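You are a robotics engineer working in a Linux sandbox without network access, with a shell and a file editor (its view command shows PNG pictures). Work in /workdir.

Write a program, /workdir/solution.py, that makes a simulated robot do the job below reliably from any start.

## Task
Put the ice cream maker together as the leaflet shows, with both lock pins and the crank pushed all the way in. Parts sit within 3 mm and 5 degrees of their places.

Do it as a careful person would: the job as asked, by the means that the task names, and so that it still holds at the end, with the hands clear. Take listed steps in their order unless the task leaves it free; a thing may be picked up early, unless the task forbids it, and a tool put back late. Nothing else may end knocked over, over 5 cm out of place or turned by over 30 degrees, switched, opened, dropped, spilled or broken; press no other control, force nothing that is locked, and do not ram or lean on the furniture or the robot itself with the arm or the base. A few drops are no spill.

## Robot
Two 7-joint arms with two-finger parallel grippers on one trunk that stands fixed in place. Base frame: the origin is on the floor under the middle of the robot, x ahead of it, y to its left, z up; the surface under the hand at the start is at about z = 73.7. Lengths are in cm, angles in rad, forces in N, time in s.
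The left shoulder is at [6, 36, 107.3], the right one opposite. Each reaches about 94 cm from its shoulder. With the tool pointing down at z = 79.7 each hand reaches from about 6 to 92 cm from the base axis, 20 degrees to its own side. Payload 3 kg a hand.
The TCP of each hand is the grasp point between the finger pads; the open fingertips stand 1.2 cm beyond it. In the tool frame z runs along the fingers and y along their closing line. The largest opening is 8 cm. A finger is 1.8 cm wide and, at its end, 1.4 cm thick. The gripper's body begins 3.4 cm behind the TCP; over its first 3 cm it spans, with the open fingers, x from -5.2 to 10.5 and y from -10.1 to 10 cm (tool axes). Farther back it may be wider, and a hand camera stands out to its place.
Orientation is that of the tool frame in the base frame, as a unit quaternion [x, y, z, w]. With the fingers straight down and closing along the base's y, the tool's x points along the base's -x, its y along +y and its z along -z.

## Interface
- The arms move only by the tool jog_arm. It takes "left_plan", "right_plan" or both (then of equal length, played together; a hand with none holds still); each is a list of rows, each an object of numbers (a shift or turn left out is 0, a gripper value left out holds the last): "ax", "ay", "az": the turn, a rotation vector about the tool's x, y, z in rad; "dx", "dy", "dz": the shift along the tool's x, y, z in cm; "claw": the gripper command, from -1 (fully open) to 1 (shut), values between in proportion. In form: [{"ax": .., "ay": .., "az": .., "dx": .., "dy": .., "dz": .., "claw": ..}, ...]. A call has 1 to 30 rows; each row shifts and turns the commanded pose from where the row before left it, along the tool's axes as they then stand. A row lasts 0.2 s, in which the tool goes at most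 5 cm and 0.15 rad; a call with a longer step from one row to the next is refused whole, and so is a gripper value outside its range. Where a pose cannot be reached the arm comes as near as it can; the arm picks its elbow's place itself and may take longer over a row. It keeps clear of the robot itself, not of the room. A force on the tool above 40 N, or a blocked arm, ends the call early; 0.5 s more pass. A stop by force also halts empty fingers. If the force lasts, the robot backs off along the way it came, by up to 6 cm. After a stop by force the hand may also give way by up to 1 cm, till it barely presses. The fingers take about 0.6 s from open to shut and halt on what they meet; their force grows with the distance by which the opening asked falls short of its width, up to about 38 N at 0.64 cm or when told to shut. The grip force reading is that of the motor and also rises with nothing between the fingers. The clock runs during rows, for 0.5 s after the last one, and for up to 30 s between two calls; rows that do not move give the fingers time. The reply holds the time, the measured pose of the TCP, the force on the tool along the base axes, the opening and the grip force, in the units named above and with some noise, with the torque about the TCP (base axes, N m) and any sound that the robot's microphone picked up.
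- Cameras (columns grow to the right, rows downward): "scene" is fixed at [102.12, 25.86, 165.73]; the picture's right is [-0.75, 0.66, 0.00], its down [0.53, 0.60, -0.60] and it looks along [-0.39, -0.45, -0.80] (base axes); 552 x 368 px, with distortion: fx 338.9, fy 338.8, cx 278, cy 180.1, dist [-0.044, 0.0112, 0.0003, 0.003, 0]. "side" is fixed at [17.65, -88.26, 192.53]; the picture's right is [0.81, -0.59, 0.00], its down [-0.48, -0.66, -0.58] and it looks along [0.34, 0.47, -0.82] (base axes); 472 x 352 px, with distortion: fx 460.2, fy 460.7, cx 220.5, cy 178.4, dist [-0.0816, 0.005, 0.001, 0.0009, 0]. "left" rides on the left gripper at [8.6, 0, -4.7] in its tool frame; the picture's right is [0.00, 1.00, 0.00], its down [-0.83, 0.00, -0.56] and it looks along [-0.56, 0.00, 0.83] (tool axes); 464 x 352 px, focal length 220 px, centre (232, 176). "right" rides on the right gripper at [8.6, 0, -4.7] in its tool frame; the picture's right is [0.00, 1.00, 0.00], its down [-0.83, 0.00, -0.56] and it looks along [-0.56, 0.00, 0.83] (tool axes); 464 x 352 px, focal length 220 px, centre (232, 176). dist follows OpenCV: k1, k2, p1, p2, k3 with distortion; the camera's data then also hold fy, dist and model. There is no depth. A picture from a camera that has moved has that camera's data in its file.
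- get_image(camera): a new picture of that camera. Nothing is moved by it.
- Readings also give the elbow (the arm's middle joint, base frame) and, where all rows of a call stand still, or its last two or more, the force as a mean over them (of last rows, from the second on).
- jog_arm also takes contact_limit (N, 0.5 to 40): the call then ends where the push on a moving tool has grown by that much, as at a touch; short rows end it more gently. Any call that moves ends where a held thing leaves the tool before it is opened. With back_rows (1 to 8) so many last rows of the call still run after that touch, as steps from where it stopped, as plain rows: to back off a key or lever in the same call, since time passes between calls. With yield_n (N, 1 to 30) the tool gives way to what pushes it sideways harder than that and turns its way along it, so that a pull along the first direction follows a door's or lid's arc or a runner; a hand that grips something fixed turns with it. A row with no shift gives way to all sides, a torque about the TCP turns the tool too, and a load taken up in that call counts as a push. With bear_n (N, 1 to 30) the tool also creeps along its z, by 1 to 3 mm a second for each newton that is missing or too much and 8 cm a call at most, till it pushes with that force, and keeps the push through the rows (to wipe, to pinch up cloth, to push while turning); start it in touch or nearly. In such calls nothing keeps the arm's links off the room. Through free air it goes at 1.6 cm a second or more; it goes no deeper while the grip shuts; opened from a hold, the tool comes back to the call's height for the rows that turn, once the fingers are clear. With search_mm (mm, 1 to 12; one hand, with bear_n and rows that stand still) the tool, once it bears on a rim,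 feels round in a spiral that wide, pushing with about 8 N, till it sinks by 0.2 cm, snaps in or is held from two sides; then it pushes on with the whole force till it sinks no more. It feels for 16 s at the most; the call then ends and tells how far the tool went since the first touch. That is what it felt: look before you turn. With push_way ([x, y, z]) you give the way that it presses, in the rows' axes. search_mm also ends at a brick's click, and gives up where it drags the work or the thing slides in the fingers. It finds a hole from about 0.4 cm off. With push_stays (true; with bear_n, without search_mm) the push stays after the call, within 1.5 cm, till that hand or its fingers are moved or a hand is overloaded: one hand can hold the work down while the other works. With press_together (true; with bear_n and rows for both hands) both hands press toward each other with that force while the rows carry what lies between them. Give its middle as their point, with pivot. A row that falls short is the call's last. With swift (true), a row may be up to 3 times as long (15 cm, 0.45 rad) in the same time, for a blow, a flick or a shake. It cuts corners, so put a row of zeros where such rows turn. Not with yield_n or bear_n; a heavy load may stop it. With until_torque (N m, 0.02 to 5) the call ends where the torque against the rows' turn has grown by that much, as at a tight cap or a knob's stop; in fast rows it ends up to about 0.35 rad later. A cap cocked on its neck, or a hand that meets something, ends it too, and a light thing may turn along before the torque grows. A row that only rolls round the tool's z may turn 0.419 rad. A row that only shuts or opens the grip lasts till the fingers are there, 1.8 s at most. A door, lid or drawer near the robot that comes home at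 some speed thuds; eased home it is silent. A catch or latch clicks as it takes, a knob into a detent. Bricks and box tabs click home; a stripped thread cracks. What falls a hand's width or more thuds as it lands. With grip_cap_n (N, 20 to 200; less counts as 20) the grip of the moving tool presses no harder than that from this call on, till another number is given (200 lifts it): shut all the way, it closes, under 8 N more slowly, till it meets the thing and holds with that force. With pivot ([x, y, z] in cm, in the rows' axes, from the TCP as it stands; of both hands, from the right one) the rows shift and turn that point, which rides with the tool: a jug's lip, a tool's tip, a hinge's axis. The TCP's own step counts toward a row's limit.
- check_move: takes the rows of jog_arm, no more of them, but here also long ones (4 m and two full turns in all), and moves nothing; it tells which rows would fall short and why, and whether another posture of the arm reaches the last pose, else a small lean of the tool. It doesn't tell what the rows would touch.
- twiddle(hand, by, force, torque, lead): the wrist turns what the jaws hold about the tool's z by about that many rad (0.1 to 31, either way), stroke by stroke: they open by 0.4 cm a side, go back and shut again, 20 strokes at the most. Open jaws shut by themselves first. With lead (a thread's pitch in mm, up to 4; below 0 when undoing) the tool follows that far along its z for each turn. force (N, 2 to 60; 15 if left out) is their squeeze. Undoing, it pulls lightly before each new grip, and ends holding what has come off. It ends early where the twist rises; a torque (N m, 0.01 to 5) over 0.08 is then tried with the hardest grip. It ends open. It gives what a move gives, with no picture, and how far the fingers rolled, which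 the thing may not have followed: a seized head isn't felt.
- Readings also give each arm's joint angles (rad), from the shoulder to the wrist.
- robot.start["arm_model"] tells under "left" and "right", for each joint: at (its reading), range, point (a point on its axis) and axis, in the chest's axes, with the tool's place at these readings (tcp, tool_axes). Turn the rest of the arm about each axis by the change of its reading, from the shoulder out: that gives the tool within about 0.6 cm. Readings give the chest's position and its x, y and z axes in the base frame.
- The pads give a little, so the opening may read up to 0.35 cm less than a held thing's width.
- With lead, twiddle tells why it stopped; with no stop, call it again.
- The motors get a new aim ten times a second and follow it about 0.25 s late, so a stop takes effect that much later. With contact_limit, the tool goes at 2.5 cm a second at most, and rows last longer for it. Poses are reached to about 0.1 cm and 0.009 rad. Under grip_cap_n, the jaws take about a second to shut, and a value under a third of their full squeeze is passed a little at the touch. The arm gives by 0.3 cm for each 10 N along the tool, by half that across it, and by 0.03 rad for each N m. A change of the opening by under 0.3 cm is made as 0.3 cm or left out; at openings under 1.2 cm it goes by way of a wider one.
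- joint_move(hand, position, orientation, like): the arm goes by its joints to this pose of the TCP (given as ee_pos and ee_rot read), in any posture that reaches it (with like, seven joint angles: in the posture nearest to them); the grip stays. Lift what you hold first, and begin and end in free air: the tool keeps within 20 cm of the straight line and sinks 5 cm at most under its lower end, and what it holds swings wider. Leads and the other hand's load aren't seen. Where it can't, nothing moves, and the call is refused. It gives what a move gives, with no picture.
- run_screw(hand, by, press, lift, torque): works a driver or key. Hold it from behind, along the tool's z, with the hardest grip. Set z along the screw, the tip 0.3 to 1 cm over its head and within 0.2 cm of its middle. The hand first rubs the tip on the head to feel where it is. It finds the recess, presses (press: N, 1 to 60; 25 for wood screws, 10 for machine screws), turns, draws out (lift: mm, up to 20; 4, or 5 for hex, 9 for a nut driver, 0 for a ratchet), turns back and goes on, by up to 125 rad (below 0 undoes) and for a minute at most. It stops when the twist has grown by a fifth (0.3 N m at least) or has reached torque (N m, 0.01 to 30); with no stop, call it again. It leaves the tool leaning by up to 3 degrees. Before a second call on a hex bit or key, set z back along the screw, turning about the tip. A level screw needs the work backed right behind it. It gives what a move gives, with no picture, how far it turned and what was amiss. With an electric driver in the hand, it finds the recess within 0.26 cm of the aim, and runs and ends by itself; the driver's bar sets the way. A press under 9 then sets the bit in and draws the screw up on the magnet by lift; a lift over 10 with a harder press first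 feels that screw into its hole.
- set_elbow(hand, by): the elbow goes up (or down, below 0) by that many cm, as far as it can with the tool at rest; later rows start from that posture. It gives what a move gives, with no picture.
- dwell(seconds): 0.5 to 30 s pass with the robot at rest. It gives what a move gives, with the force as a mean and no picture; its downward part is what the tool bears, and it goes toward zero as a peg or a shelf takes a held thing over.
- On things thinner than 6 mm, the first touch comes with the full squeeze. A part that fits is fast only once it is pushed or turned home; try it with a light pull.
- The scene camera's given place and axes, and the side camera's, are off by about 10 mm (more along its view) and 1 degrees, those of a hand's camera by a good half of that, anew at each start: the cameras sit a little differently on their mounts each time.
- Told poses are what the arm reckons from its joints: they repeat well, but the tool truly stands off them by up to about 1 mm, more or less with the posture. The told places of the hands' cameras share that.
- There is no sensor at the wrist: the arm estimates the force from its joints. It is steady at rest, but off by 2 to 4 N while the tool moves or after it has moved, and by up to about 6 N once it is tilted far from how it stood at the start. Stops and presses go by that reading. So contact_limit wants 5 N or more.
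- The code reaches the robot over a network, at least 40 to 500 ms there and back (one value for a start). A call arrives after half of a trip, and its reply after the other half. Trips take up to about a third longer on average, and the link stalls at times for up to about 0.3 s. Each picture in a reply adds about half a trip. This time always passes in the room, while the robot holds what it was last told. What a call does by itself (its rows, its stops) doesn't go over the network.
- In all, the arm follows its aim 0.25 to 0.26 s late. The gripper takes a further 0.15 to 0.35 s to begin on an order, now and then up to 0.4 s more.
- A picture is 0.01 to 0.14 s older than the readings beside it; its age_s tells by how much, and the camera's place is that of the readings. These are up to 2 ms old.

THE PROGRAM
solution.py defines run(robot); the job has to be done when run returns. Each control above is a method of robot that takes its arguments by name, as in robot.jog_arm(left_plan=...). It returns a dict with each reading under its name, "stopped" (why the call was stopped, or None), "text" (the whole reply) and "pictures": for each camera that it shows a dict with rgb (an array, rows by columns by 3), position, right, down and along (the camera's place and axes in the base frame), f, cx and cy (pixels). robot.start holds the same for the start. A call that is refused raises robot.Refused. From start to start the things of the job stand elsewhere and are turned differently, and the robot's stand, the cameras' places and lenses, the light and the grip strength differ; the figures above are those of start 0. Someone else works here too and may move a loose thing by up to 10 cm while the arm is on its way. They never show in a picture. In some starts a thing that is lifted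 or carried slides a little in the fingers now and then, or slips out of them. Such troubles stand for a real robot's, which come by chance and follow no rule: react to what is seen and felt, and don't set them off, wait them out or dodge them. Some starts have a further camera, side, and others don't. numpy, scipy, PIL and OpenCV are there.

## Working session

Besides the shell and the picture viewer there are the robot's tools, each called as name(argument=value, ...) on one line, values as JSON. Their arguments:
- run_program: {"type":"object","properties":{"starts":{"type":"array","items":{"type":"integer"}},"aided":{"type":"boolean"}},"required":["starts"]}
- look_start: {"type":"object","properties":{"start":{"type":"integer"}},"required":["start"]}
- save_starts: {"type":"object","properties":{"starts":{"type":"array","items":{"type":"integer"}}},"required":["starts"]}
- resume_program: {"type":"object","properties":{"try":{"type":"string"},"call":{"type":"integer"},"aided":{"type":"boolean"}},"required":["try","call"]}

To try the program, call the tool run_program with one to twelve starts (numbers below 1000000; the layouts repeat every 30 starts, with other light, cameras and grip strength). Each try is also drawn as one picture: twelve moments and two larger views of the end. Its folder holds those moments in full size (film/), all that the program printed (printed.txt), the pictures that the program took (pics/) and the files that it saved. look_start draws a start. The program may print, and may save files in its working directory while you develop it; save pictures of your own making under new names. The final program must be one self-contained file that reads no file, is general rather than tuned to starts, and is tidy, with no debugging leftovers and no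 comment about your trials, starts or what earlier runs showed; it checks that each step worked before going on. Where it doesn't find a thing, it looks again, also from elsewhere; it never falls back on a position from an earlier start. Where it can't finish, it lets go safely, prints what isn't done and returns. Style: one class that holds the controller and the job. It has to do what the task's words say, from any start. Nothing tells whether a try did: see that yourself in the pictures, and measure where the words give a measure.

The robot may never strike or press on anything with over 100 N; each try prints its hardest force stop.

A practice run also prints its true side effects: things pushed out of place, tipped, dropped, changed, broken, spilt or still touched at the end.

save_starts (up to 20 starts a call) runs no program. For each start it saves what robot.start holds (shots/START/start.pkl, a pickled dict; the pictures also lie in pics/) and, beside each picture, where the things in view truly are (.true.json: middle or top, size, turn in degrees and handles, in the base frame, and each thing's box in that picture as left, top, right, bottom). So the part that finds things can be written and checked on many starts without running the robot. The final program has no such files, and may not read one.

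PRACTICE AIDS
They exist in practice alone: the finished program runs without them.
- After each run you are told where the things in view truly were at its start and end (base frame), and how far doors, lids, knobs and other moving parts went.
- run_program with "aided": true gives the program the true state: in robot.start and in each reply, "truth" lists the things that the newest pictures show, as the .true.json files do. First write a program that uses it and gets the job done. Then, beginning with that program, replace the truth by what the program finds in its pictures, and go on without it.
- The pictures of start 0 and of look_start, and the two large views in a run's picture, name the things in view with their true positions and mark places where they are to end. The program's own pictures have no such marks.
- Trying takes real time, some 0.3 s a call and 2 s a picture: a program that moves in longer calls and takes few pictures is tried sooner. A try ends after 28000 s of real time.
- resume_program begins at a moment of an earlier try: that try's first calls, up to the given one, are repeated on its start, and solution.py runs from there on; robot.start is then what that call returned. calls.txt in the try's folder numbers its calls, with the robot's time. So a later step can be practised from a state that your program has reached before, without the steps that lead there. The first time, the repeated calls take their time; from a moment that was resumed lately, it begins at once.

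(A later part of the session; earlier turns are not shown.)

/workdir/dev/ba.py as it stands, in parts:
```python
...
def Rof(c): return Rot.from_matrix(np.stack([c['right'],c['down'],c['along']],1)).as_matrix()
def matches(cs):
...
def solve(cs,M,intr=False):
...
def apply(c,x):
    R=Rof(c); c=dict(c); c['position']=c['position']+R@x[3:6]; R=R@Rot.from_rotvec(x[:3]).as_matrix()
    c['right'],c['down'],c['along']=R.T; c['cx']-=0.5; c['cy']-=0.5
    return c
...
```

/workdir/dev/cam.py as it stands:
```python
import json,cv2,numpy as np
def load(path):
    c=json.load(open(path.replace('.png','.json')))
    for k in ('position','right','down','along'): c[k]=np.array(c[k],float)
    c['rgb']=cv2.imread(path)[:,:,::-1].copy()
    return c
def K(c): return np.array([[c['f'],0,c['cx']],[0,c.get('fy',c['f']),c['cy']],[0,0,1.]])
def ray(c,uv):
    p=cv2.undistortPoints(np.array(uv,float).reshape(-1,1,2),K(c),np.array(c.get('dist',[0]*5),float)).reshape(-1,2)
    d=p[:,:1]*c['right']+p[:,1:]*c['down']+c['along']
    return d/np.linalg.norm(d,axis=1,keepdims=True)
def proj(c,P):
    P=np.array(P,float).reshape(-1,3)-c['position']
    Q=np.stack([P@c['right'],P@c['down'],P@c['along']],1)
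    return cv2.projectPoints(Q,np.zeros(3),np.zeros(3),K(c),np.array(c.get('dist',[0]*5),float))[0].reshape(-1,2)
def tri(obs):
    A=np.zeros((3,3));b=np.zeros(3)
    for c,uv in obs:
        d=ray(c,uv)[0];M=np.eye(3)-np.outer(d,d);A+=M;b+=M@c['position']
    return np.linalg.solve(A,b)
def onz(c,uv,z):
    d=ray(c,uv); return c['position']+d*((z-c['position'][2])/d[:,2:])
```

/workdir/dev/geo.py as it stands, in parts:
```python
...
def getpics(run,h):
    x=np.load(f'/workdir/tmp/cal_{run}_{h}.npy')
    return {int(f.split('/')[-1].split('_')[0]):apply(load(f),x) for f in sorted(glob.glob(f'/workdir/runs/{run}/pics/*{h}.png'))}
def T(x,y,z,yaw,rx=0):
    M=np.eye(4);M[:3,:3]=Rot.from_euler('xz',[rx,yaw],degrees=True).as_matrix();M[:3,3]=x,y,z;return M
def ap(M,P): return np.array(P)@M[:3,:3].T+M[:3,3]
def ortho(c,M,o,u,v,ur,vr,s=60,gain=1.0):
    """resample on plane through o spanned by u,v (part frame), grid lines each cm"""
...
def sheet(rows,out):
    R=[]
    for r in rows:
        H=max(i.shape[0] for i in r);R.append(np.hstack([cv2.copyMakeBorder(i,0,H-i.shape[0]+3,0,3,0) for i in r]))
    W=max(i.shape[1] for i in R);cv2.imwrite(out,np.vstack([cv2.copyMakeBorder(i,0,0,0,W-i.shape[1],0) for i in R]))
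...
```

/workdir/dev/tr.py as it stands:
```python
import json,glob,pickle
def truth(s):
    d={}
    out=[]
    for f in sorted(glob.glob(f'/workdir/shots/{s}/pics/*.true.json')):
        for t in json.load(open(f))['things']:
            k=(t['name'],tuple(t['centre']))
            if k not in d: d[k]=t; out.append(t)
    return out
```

View /workdir/tmp/a.png

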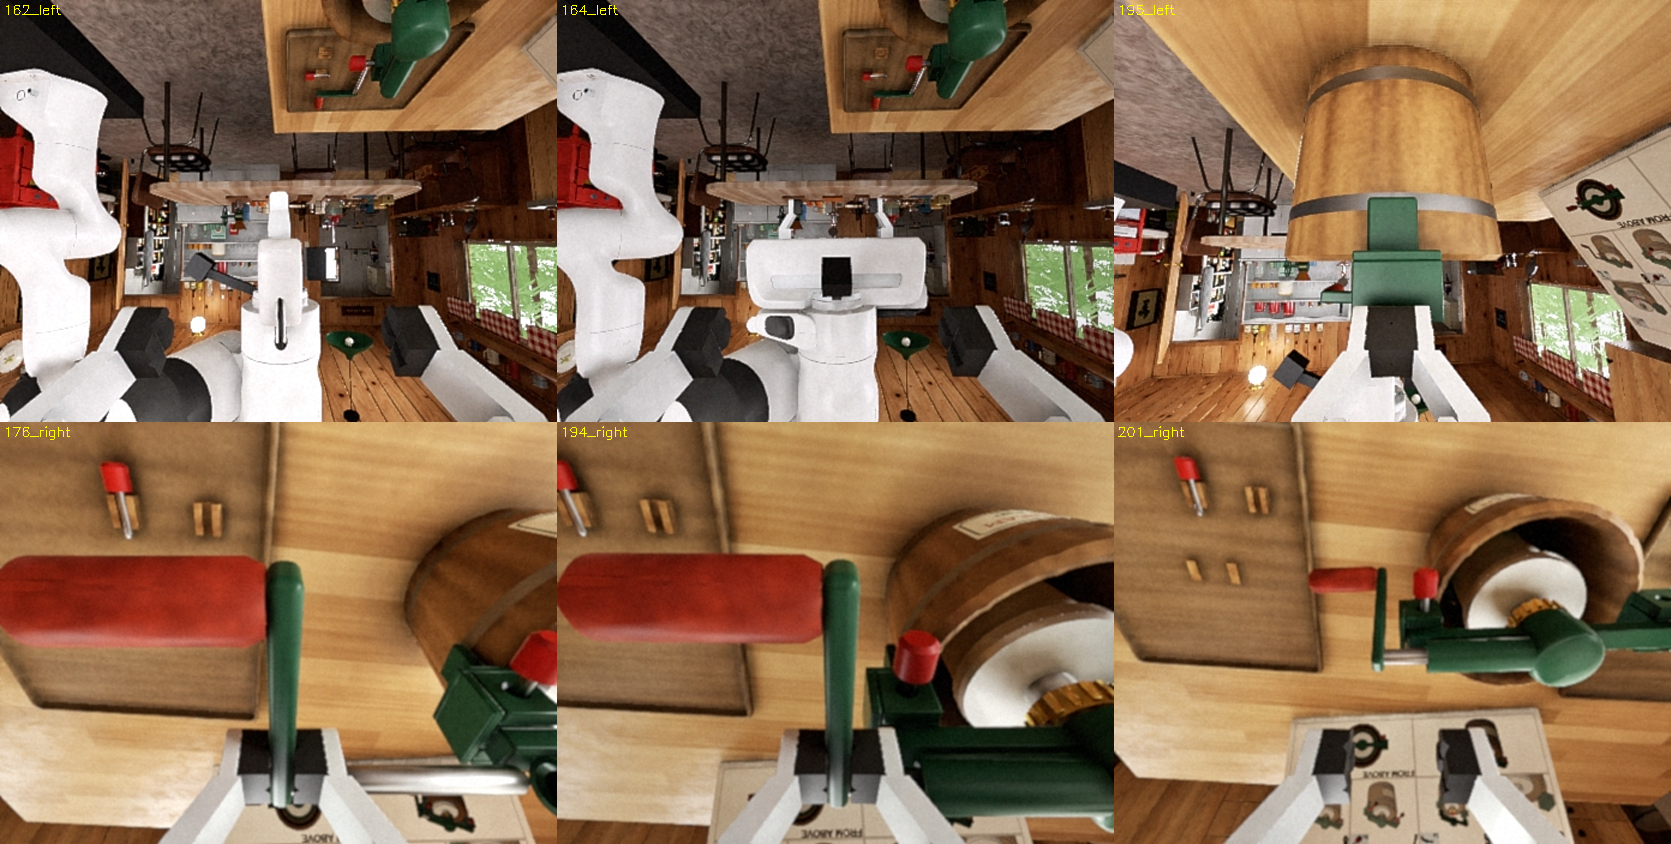

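```bash
cd /workdir; sed -n 5,24p runs/010_start29/printed.txt | cut -c1-200; cat > tmp/g.py <<'E'
import sys; sys.path.insert(0,'/workdir/dev')
from geo import *
c=apply(load('runs/004_start0/pics/012_right.png'),np.load('tmp/cal_006_start0_right.npy'))
im=c['rgb'][::-1,::-1,::-1].copy()
src=np.float32([[(1007-835)/1.8,(1065-634)/1.8],[(1420-835)/1.8,(1104-634)/1.8],[(1479-835)/1.8,(762-634)/1.8],[(968-835)/1.8,(748-634)/1.8]])
s=36;H=cv2.getPerspectiveTransform(src,np.float32([[0,30.5],[42,30.5],[42,0],[0,0]])*s)
w=cv2.warpPerspective(im,H,(42*s,int(30.5*s)),flags=cv2.INTER_CUBIC)[20*s:,4*s:40*s]
cv2.imwrite('tmp/a.png',(255*(w/255)**0.55).astype('u1'))
E
python3 tmp/g.py
```

```text
move l t 213.5 [ 59.99  25.09 104.96] err [-0.01  0.09 -0.04] [ 0.003 -0.006  0.001] F [-0.7, -0.2, 1.7] w 0.0 26.7 
move r t 216.9 [ 70.08 -32.9  101.64] err [-0.03 -0.03 -0.16] [-0.002  0.01  -0.001] F [-2.1, 1.3, 1.8] w 3.54 0.1 
move r t 220.4 [ 70.01 -32.88  77.15] err [-0.1  -0.01  0.35] [-0.002  0.01   0.001] F [-3.4, -0.8, 2.4] w 3.54 0.0 ['stops so far: 1, the hardest at 49 N', 'stopped in row 13 (right hand): the force 
grip r t 221.7 [ 70.01 -32.88  77.16] err [0.   0.   0.01] [ 0.    -0.002 -0.   ] F [-0.9, 1.2, 0.4] w 0.75 35.6 ['stops so far: 1, the hardest at 49 N']
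   TRUE hand crank [67.9, -31.2, 76.4] -88.0 0 [75.4, 77.4]
move r t 224.4 [ 70.06 -32.84  97.07] err [ 0.05  0.04 -0.08] [ 0.    -0.002 -0.   ] F [-1.6, 1.9, -0.4] w 0.75 34.9 ['stops so far: 1, the hardest at 49 N']
   TRUE hand crank [68.0, -31.2, 96.3] -88.0 0 [95.3, 97.3]
move r t 226.4 [ 67.48 -17.06  94.38] err [ 0.16  0.04 -0.07] [0.006 0.006 0.004] F [-1.7, 1.6, -1.3] w 0.75 35.0 ['stops so far: 1, the hardest at 49 N']
move r t 228.3 [ 67.08 -14.74  92.37] err [ 0.04  0.08 -0.08] [0.004 0.004 0.002] F [-2.0, 0.6, 0.7] w 0.75 35.5 ['stops so far: 1, the hardest at 49 N']
   TRUE ice cream tub [66.5, 3.5, 82.4] -83.0 0 [74.8, 90.0]
   TRUE hand crank [64.9, -13.3, 91.6] -83.0 0 [90.5, 92.6]
move l t 230.3 [64.83 17.08 92.76] err [ 0.01 -0.08  0.  ] [ 0.001 -0.005 -0.002] F [-1.5, -0.3, -0.3] w 0.0 27.2 ['stops so far: 1, the hardest at 49 N']
move l t 232.4 [65.11 14.65 90.28] err [-0.01 -0.05 -0.  ] [ 0.001 -0.005 -0.002] F [-3.3, 3.1, 4.8] w 0.0 27.4 ['stops so far: 1, the hardest at 49 N']
move r t 234.8 [ 67.01 -14.02  92.37] err [ 0.06  0.11 -0.08] [0.004 0.006 0.004] F [-1.0, 0.7, -0.1] w 0.75 35.3 ['stops so far: 1, the hardest at 49 N']
[([66.5, 3.5, 82.4], -83.0, 0), ([64.8, -12.6, 91.6], -83.0, 0)]
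move r t 236.9 [ 67.12 -13.81  92.4 ] err [ 0.25 -0.38 -0.05] [0.006 0.004 0.012] F [-1.2, -8.6, 0.7] w 0.75 35.2 ['stops so far: 1, the hardest at 49 N']
[([66.6, 3.5, 82.4], -83.0, 0), ([64.9, -12.3, 91.6], -84.0, 0)]
move r t 239.1 [ 67.1  -13.38  92.51] err [ 0.32 -0.64  0.06] [0.002 0.002 0.02 ] F [-0.5, -14.9, 2.4] w 0.75 35.0 ['stops so far: 1, the hardest at 49 N']
[([66.6, 3.7, 82.6], -83.0, 2), ([64.9, -11.9, 91.8], -84.0, 1)]
move r t 241.2 [ 67.11 -12.97  92.62] err [ 0.41 -0.93  0.17] [ 0.002 -0.002  0.026] F [0.1, -19.6, 6.0] w 0.78 34.6 ['stops so far: 1, the hardest at 49 N']
```

View /workdir/tmp/a.png

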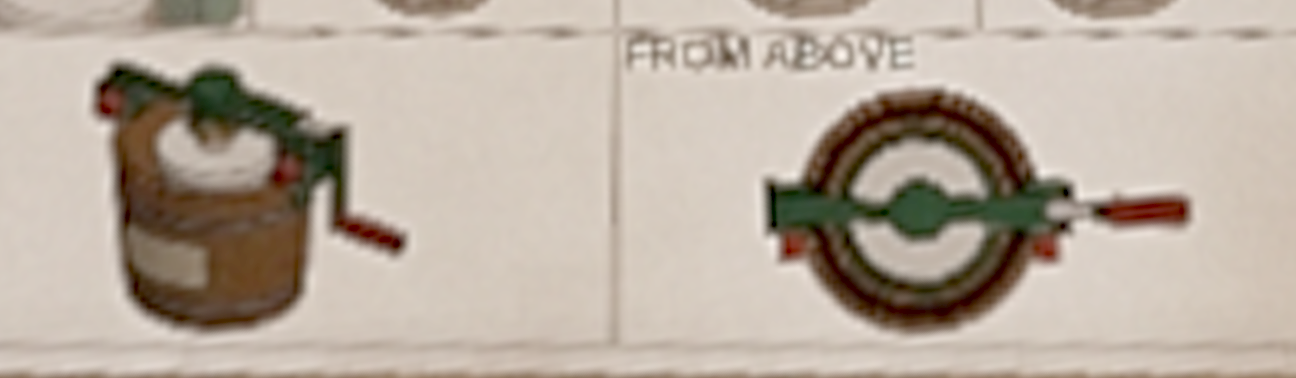

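```bash
cd /workdir; cat > tmp/g.py <<'E'
import sys; sys.path.insert(0,'/workdir/dev')
from geo import *
import ba
cs=[load(f) for f in sorted(glob.glob('runs/007_start29/pics/*left.png'))[::2]+sorted(glob.glob('runs/010_start29/pics/*left.png'))[1:3]]
x=ba.solve(cs,ba.matches(cs))
a=apply(load('runs/010_start29/pics/162_left.png'),x*0);b=apply(load('runs/010_start29/pics/164_left.png'),x*0)
D=np.diag([-1.,1,-1,1])
p=getpics('006_start0','right');q=getpics('006_start23','left')
def fing(c,raw):
    R=ba.Rof(raw)@Rot.from_matrix(np.array([[0,1,0],[-0.8264,0,-0.5631],[-0.5631,0,0.8264]])).as_matrix()
    M=np.eye(4);M[:3,:3]=R;M[:3,3]=raw['position']-R@[8.6,0,-4.7]
    im=cv2.resize(c['rgb'][245:,:,::-1],None,fx=3.3,fy=3.3,interpolation=cv2.INTER_CUBIC);im=(255*(im/255)**0.7).astype('u1')
    for s in(-1,1):
        for x in(-.9,.9):
            for y in(4,5.4):
                for z in(1.2,-0.6):
                    u=(proj(c,ap(M,[[x,s*y,z]]))[0]+.5)*3.3;cv2.circle(im,(int(u[0]),int(u[1])),2,(0,255,0),-1)
    return im
sheet([[ortho(a,T(55,-8,105,0)@D,[0,0,0],X,-Z,(-8,16),(-2,22),22),ortho(b,T(55,-8,105,-90)@D,[0,0,0],Y,-Z,(-12,14),(-2,22),22)],[fing(p[3],load('runs/006_start0/pics/003_right.png'))],[fing(q[12],load('runs/006_start23/pics/012_left.png'))]],'tmp/a.png')
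E
python3 tmp/g.py
cat >> dev/tr.py <<'E'
import numpy as np
def P(t,dz=0):
    a=np.radians(t['yaw']);M=np.eye(4);M[:2,:2]=[[np.cos(a),-np.sin(a)],[np.sin(a),np.cos(a)]];M[:3,3]=*t['centre'][:2],t['foot_top_z'][0]+dz;return M
def TR(x=0,y=0,z=0):
    M=np.eye(4);M[:3,3]=x,y,z;return M
NAMES={'ice cream tub':'tub','cream can':'can','dasher':'dasher','can cover':'cover','drive gear':'gear','gear frame':'frame','can tray':'tray0','gear tray':'tray1'}
def poses(ts):
    W={};k=0
    for t in ts:
        if t['name'] in NAMES: W[NAMES[t['name']]]=P(t)
        if t['name']=='lock pin': W[f'pin{k}']=P(t)@TR(0,-0.8,0.8);k+=1
        if t['name']=='hand crank': W['crank']=P(t)@TR(1.4,3.85,1.0)@np.array([[1,0,0,0],[0,0,1,0],[0,-1,0,0],[0,0,0,1.]])
    return W
def layout(s):
    W=poses(truth(s%30));W0=poses(truth(0))
    for tr,p in(('tray0','dasher'),('tray1','crank')):
        W.setdefault(tr,W[p]@np.linalg.inv(W0[p])@W0[tr])
    return W
E
python3 - <<'E'
import sys; sys.path.insert(0,'/workdir/dev')
from tr import *
from scipy.spatial import ConvexHull
for s in range(30):
    W=layout(s);t=W['tub'][:2,3]
    C=np.vstack([(W[k]@np.array([[x,y,0,1] for x in(-13.25,13.25) for y in(-15,15)]).T).T[:,:2] for k in('tray0','tray1')])
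    eq=ConvexHull(C).equations
    G=np.stack(np.meshgrid(np.arange(45,90,.5),np.arange(-40,40,.5)),-1).reshape(-1,2)
    ok=(G@eq[:,:2].T+eq[:,2]).max(1)<-6
    for k in('tray0','tray1'):
        l=(G-W[k][:2,3])@W[k][:2,:2];ok&=np.linalg.norm(np.maximum(abs(l)-[13.25,15],0),axis=1)>9
    for k in('can','dasher','cover','gear','pin0','pin1'): ok&=np.linalg.norm(G-W[k][:2,3],axis=1)>20
    G=G[ok];dl=np.linalg.norm(G-[6,36],axis=1);dr=np.linalg.norm(G-[6,-36],axis=1);i=np.argmin(np.maximum(dl,dr))
    print(s,t,G[i],dl[i].round(0),dr[i].round(0),end=' | ' if s%3<2 else '\n')
E
```

```text
1500 1239 med 0.235 rot deg [-0.179 -0.346  0.667] t [-0.558 -0.422  0.443] sd [0.045 0.064 0.043] [0.394 0.766 0.441]
0 [ 75.4 -29.1] [ 60.  -14.5] 74.0 58.0 | 1 [81.3 16.5] [67.   9.5] 67.0 76.0 | 2 [ 76.1 -14.1] [ 64.5 -10.5] 75.0 64.0
3 [ 79.1 -10.1] [68.5 -2.5] 73.0 71.0 | 4 [81.5 12.7] [67.  12.5] 65.0 78.0 | 5 [70.5 29.1] [57.5 27. ] 52.0 81.0
6 [76.8 13.8] [62.5  9.5] 62.0 73.0 | 7 [79.8 14.1] [63.5  9.5] 63.0 73.0 | 8 [76.9 20.2] [61.5 17.5] 59.0 77.0
9 [78.   4.8] [66.  0.] 70.0 70.0 | 10 [79.3 14.1] [63.  7.] 64.0 71.0 | 11 [77.6 18.4] [63.  13.5] 61.0 75.0
12 [78.7  9.9] [65.   5.5] 66.0 72.0 | 13 [79.6 -0.3] [67.5  0. ] 71.0 71.0 | 14 [82.9  0.3] [65.5  0. ] 70.0 70.0
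15 [80.6  0.2] [65.   0.5] 69.0 69.0 | 16 [77.  17.7] [60.  13.5] 58.0 73.0 | 17 [81.4  8. ] [68.   6.5] 69.0 75.0
18 [78.3 28.2] [62.5 22. ] 58.0 81.0 | 19 [77.7 14.2] [62. 14.] 60.0 75.0 | 20 [83.5 16.2] [67. 12.] 66.0 78.0
21 [78.8 -3.3] [69.5  0. ] 73.0 73.0 | 22 [ 78.1 -10.3] [66.  -3.5] 72.0 68.0 | 23 [75.8 15.5] [60.5 13.5] 59.0 74.0
24 [81.3  7.4] [66.   7.5] 66.0 74.0 | 25 [ 73.5 -18.7] [65. -9.] 74.0 65.0 | 26 [75.6 -9.5] [63. -6.] 71.0 64.0
27 [ 80.6 -10.3] [65.  -1.5] 70.0 68.0 | 28 [76.8  0.4] [64.5  0. ] 69.0 69.0 | 29 [76.3  3.5] [62.5  0. ] 67.0 67.0
```

View /workdir/tmp/a.png

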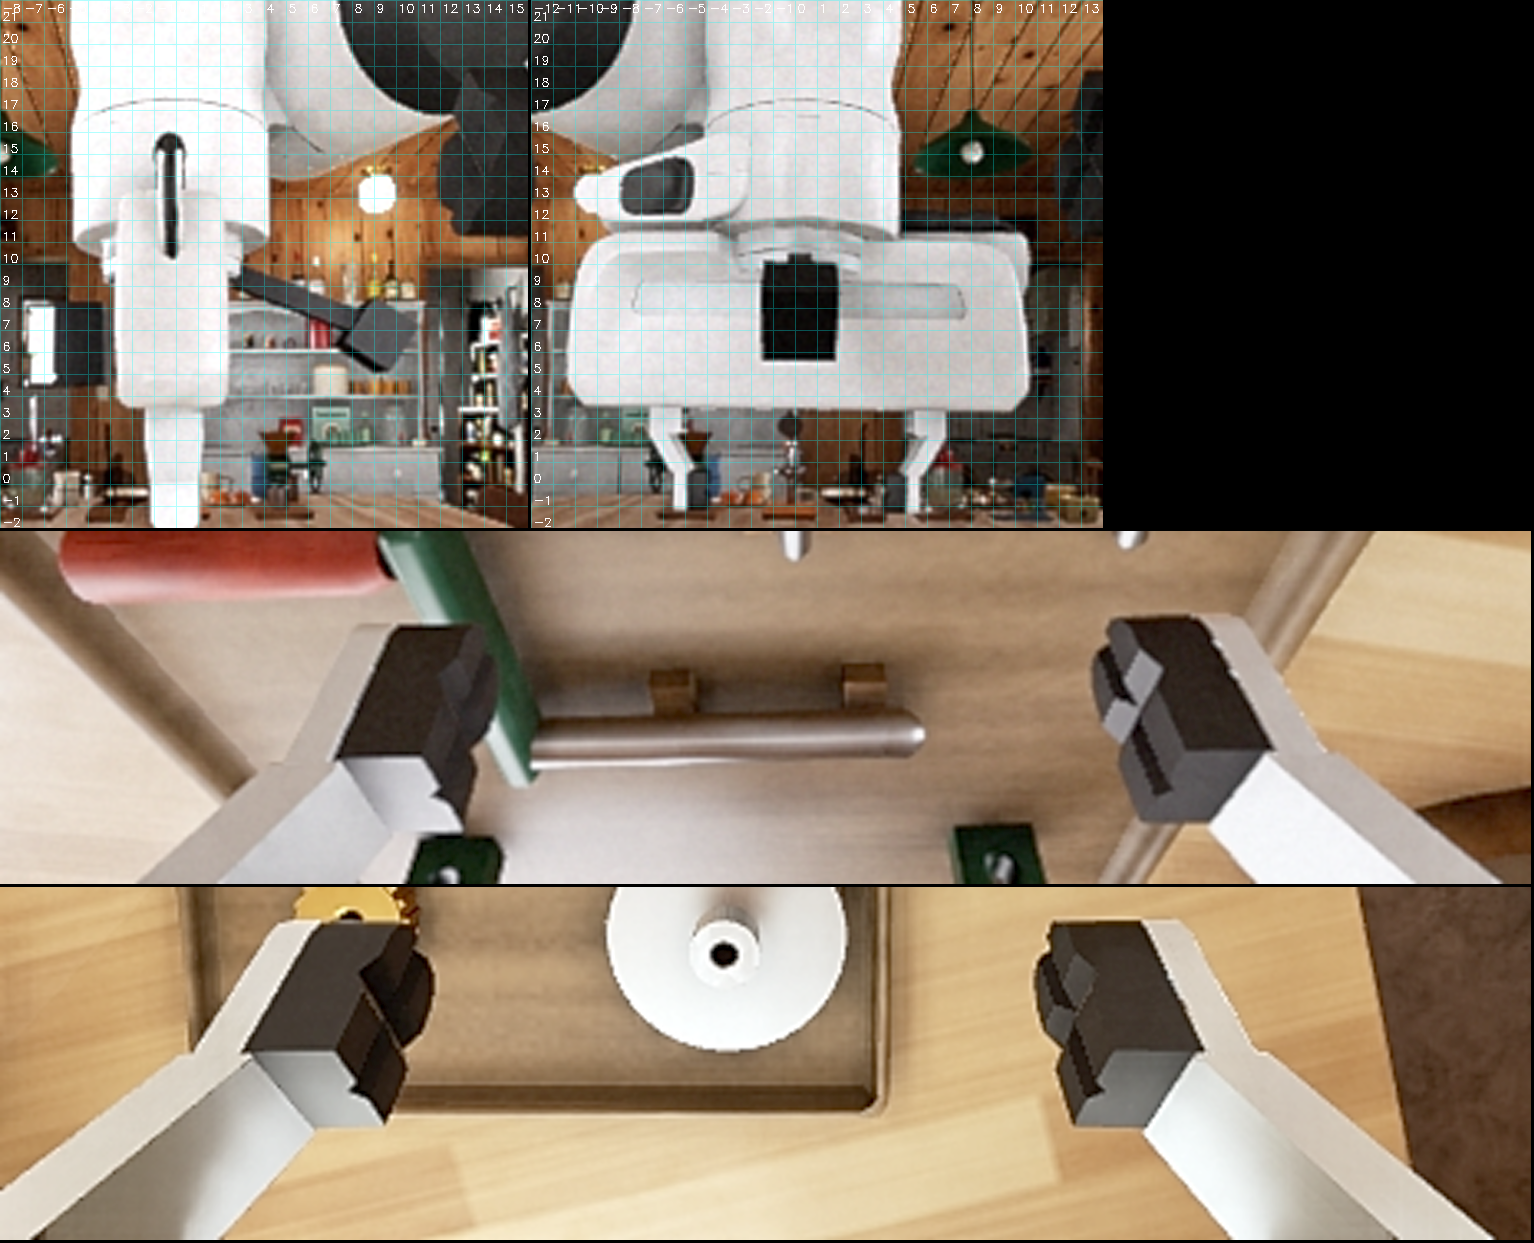

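```bash
cd /workdir && ls -la . dev tmp runs | head -150 && cat dev/tr.py dev/cam.py
```

```text
.:
total 40
drwxr-xr-x  8 agent agent 4096 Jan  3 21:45 .
drwxr-xr-x 22 root  root  4096 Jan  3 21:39 ..
drwxr-xr-x  2 agent agent 4096 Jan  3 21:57 dev
drwxr-xr-x  2 agent agent 4096 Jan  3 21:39 pics
drwxr-xr-x 11 agent agent 4096 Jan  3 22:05 runs
drwxr-xr-x 32 agent agent 4096 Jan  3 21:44 shots
-rw-r--r--  1 agent agent 4316 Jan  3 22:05 solution.py
drwxr-xr-x  3 agent agent 4096 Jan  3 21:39 start0
drwxr-xr-x  2 agent agent 4096 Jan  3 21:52 tmp

dev:
total 52
drwxr-xr-x 2 agent agent 4096 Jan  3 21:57 .
drwxr-xr-x 8 agent agent 4096 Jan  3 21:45 ..
-rw-r--r-- 1 agent agent 2606 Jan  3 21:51 ba.py
-rw-r--r-- 1 agent agent 2312 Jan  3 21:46 base0.py
-rw-r--r-- 1 agent agent 3058 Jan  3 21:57 base1.py
-rw-r--r-- 1 agent agent 1061 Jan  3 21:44 cam.py
-rw-r--r-- 1 agent agent 5477 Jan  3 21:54 exp1.py
-rw-r--r-- 1 agent agent 4468 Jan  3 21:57 exp2.py
-rw-r--r-- 1 agent agent 2081 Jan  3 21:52 geo.py
-rw-r--r-- 1 agent agent  777 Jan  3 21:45 mont.py
-rw-r--r-- 1 agent agent 1191 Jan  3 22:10 tr.py

runs:
total 44
drwxr-xr-x 11 agent agent 4096 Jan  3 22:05 .
drwxr-xr-x  8 agent agent 4096 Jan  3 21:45 ..
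drwxr-xr-x  3 agent agent 4096 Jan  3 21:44 003_start14
drwxr-xr-x  4 agent agent 4096 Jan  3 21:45 004_start0
drwxr-xr-x  4 agent agent 4096 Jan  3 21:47 005_start0
drwxr-xr-x  4 agent agent 4096 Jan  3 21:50 006_start0
drwxr-xr-x  4 agent agent 4096 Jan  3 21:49 006_start23
drwxr-xr-x  4 agent agent 4096 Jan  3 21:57 007_start29
drwxr-xr-x  4 agent agent 4096 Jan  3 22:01 008_start29
drwxr-xr-x  4 agent agent 4096 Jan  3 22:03 009_start29
drwxr-xr-x  4 agent agent 4096 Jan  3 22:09 010_start29

tmp:
total 17952
drwxr-xr-x 2 agent agent    4096 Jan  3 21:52 .
drwxr-xr-x 8 agent agent    4096 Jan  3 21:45 ..
-rw-r--r-- 1 agent agent  271965 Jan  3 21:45 L000_right.png
-rw-r--r-- 1 agent agent  259505 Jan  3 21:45 L002_right.png
-rw-r--r-- 1 agent agent  261383 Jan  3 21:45 L005_right.png
-rw-r--r-- 1 agent agent  257133 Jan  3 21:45 L007_right.png
-rw-r--r-- 1 agent agent  261754 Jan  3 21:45 L009_right.png
-rw-r--r-- 1 agent agent  261464 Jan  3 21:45 L012_right.png
-rw-r--r-- 1 agent agent 2041066 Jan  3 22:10 a.png
-rw-r--r-- 1 agent agent 3861918 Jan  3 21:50 b.png
-rw-r--r-- 1 agent agent     176 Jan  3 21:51 cal_006_start0_right.npy
-rw-r--r-- 1 agent agent     176 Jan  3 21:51 cal_006_start23_left.npy
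-rw-r--r-- 1 agent agent    1249 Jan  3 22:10 g.py
-rw-r--r-- 1 agent agent 4369415 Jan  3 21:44 m0.png
-rw-r--r-- 1 agent agent 4355332 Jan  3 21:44 m1.png
-rw-r--r-- 1 agent agent 2144338 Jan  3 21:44 m2.png
import json,glob,pickle
def truth(s):
    d={}
    out=[]
    for f in sorted(glob.glob(f'/workdir/shots/{s}/pics/*.true.json')):
        for t in json.load(open(f))['things']:
            k=(t['name'],tuple(t['centre']))
            if k not in d: d[k]=t; out.append(t)
    return out
import numpy as np
def P(t,dz=0):
    a=np.radians(t['yaw']);M=np.eye(4);M[:2,:2]=[[np.cos(a),-np.sin(a)],[np.sin(a),np.cos(a)]];M[:3,3]=*t['centre'][:2],t['foot_top_z'][0]+dz;return M
def TR(x=0,y=0,z=0):
    M=np.eye(4);M[:3,3]=x,y,z;return M
NAMES={'ice cream tub':'tub','cream can':'can','dasher':'dasher','can cover':'cover','drive gear':'gear','gear frame':'frame','can tray':'tray0','gear tray':'tray1'}
def poses(ts):
    W={};k=0
    for t in ts:
        if t['name'] in NAMES: W[NAMES[t['name']]]=P(t)
        if t['name']=='lock pin': W[f'pin{k}']=P(t)@TR(0,-0.8,0.8);k+=1
        if t['name']=='hand crank': W['crank']=P(t)@TR(1.4,3.85,1.0)@np.array([[1,0,0,0],[0,0,1,0],[0,-1,0,0],[0,0,0,1.]])
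    return W
def layout(s):
    W=poses(truth(s%30));W0=poses(truth(0))
    for tr,p in(('tray0','dasher'),('tray1','crank')):
        W.setdefault(tr,W[p]@np.linalg.inv(W0[p])@W0[tr])
    return W
import json,cv2,numpy as np
def load(path):
    c=json.load(open(path.replace('.png','.json')))
    for k in ('position','right','down','along'): c[k]=np.array(c[k],float)
    c['rgb']=cv2.imread(path)[:,:,::-1].copy()
    return c
def K(c): return np.array([[c['f'],0,c['cx']],[0,c.get('fy',c['f']),c['cy']],[0,0,1.]])
def ray(c,uv):
    p=cv2.undistortPoints(np.array(uv,float).reshape(-1,1,2),K(c),np.array(c.get('dist',[0]*5),float)).reshape(-1,2)
    d=p[:,:1]*c['right']+p[:,1:]*c['down']+c['along']
    return d/np.linalg.norm(d,axis=1,keepdims=True)
def proj(c,P):
    P=np.array(P,float).reshape(-1,3)-c['position']
    Q=np.stack([P@c['right'],P@c['down'],P@c['along']],1)
    return cv2.projectPoints(Q,np.zeros(3),np.zeros(3),K(c),np.array(c.get('dist',[0]*5),float))[0].reshape(-1,2)
def tri(obs):
    A=np.zeros((3,3));b=np.zeros(3)
    for c,uv in obs:
        d=ray(c,uv)[0];M=np.eye(3)-np.outer(d,d);A+=M;b+=M@c['position']
    return np.linalg.solve(A,b)
def onz(c,uv,z):
    d=ray(c,uv); return c['position']+d*((z-c['position'][2])/d[:,2:])
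```

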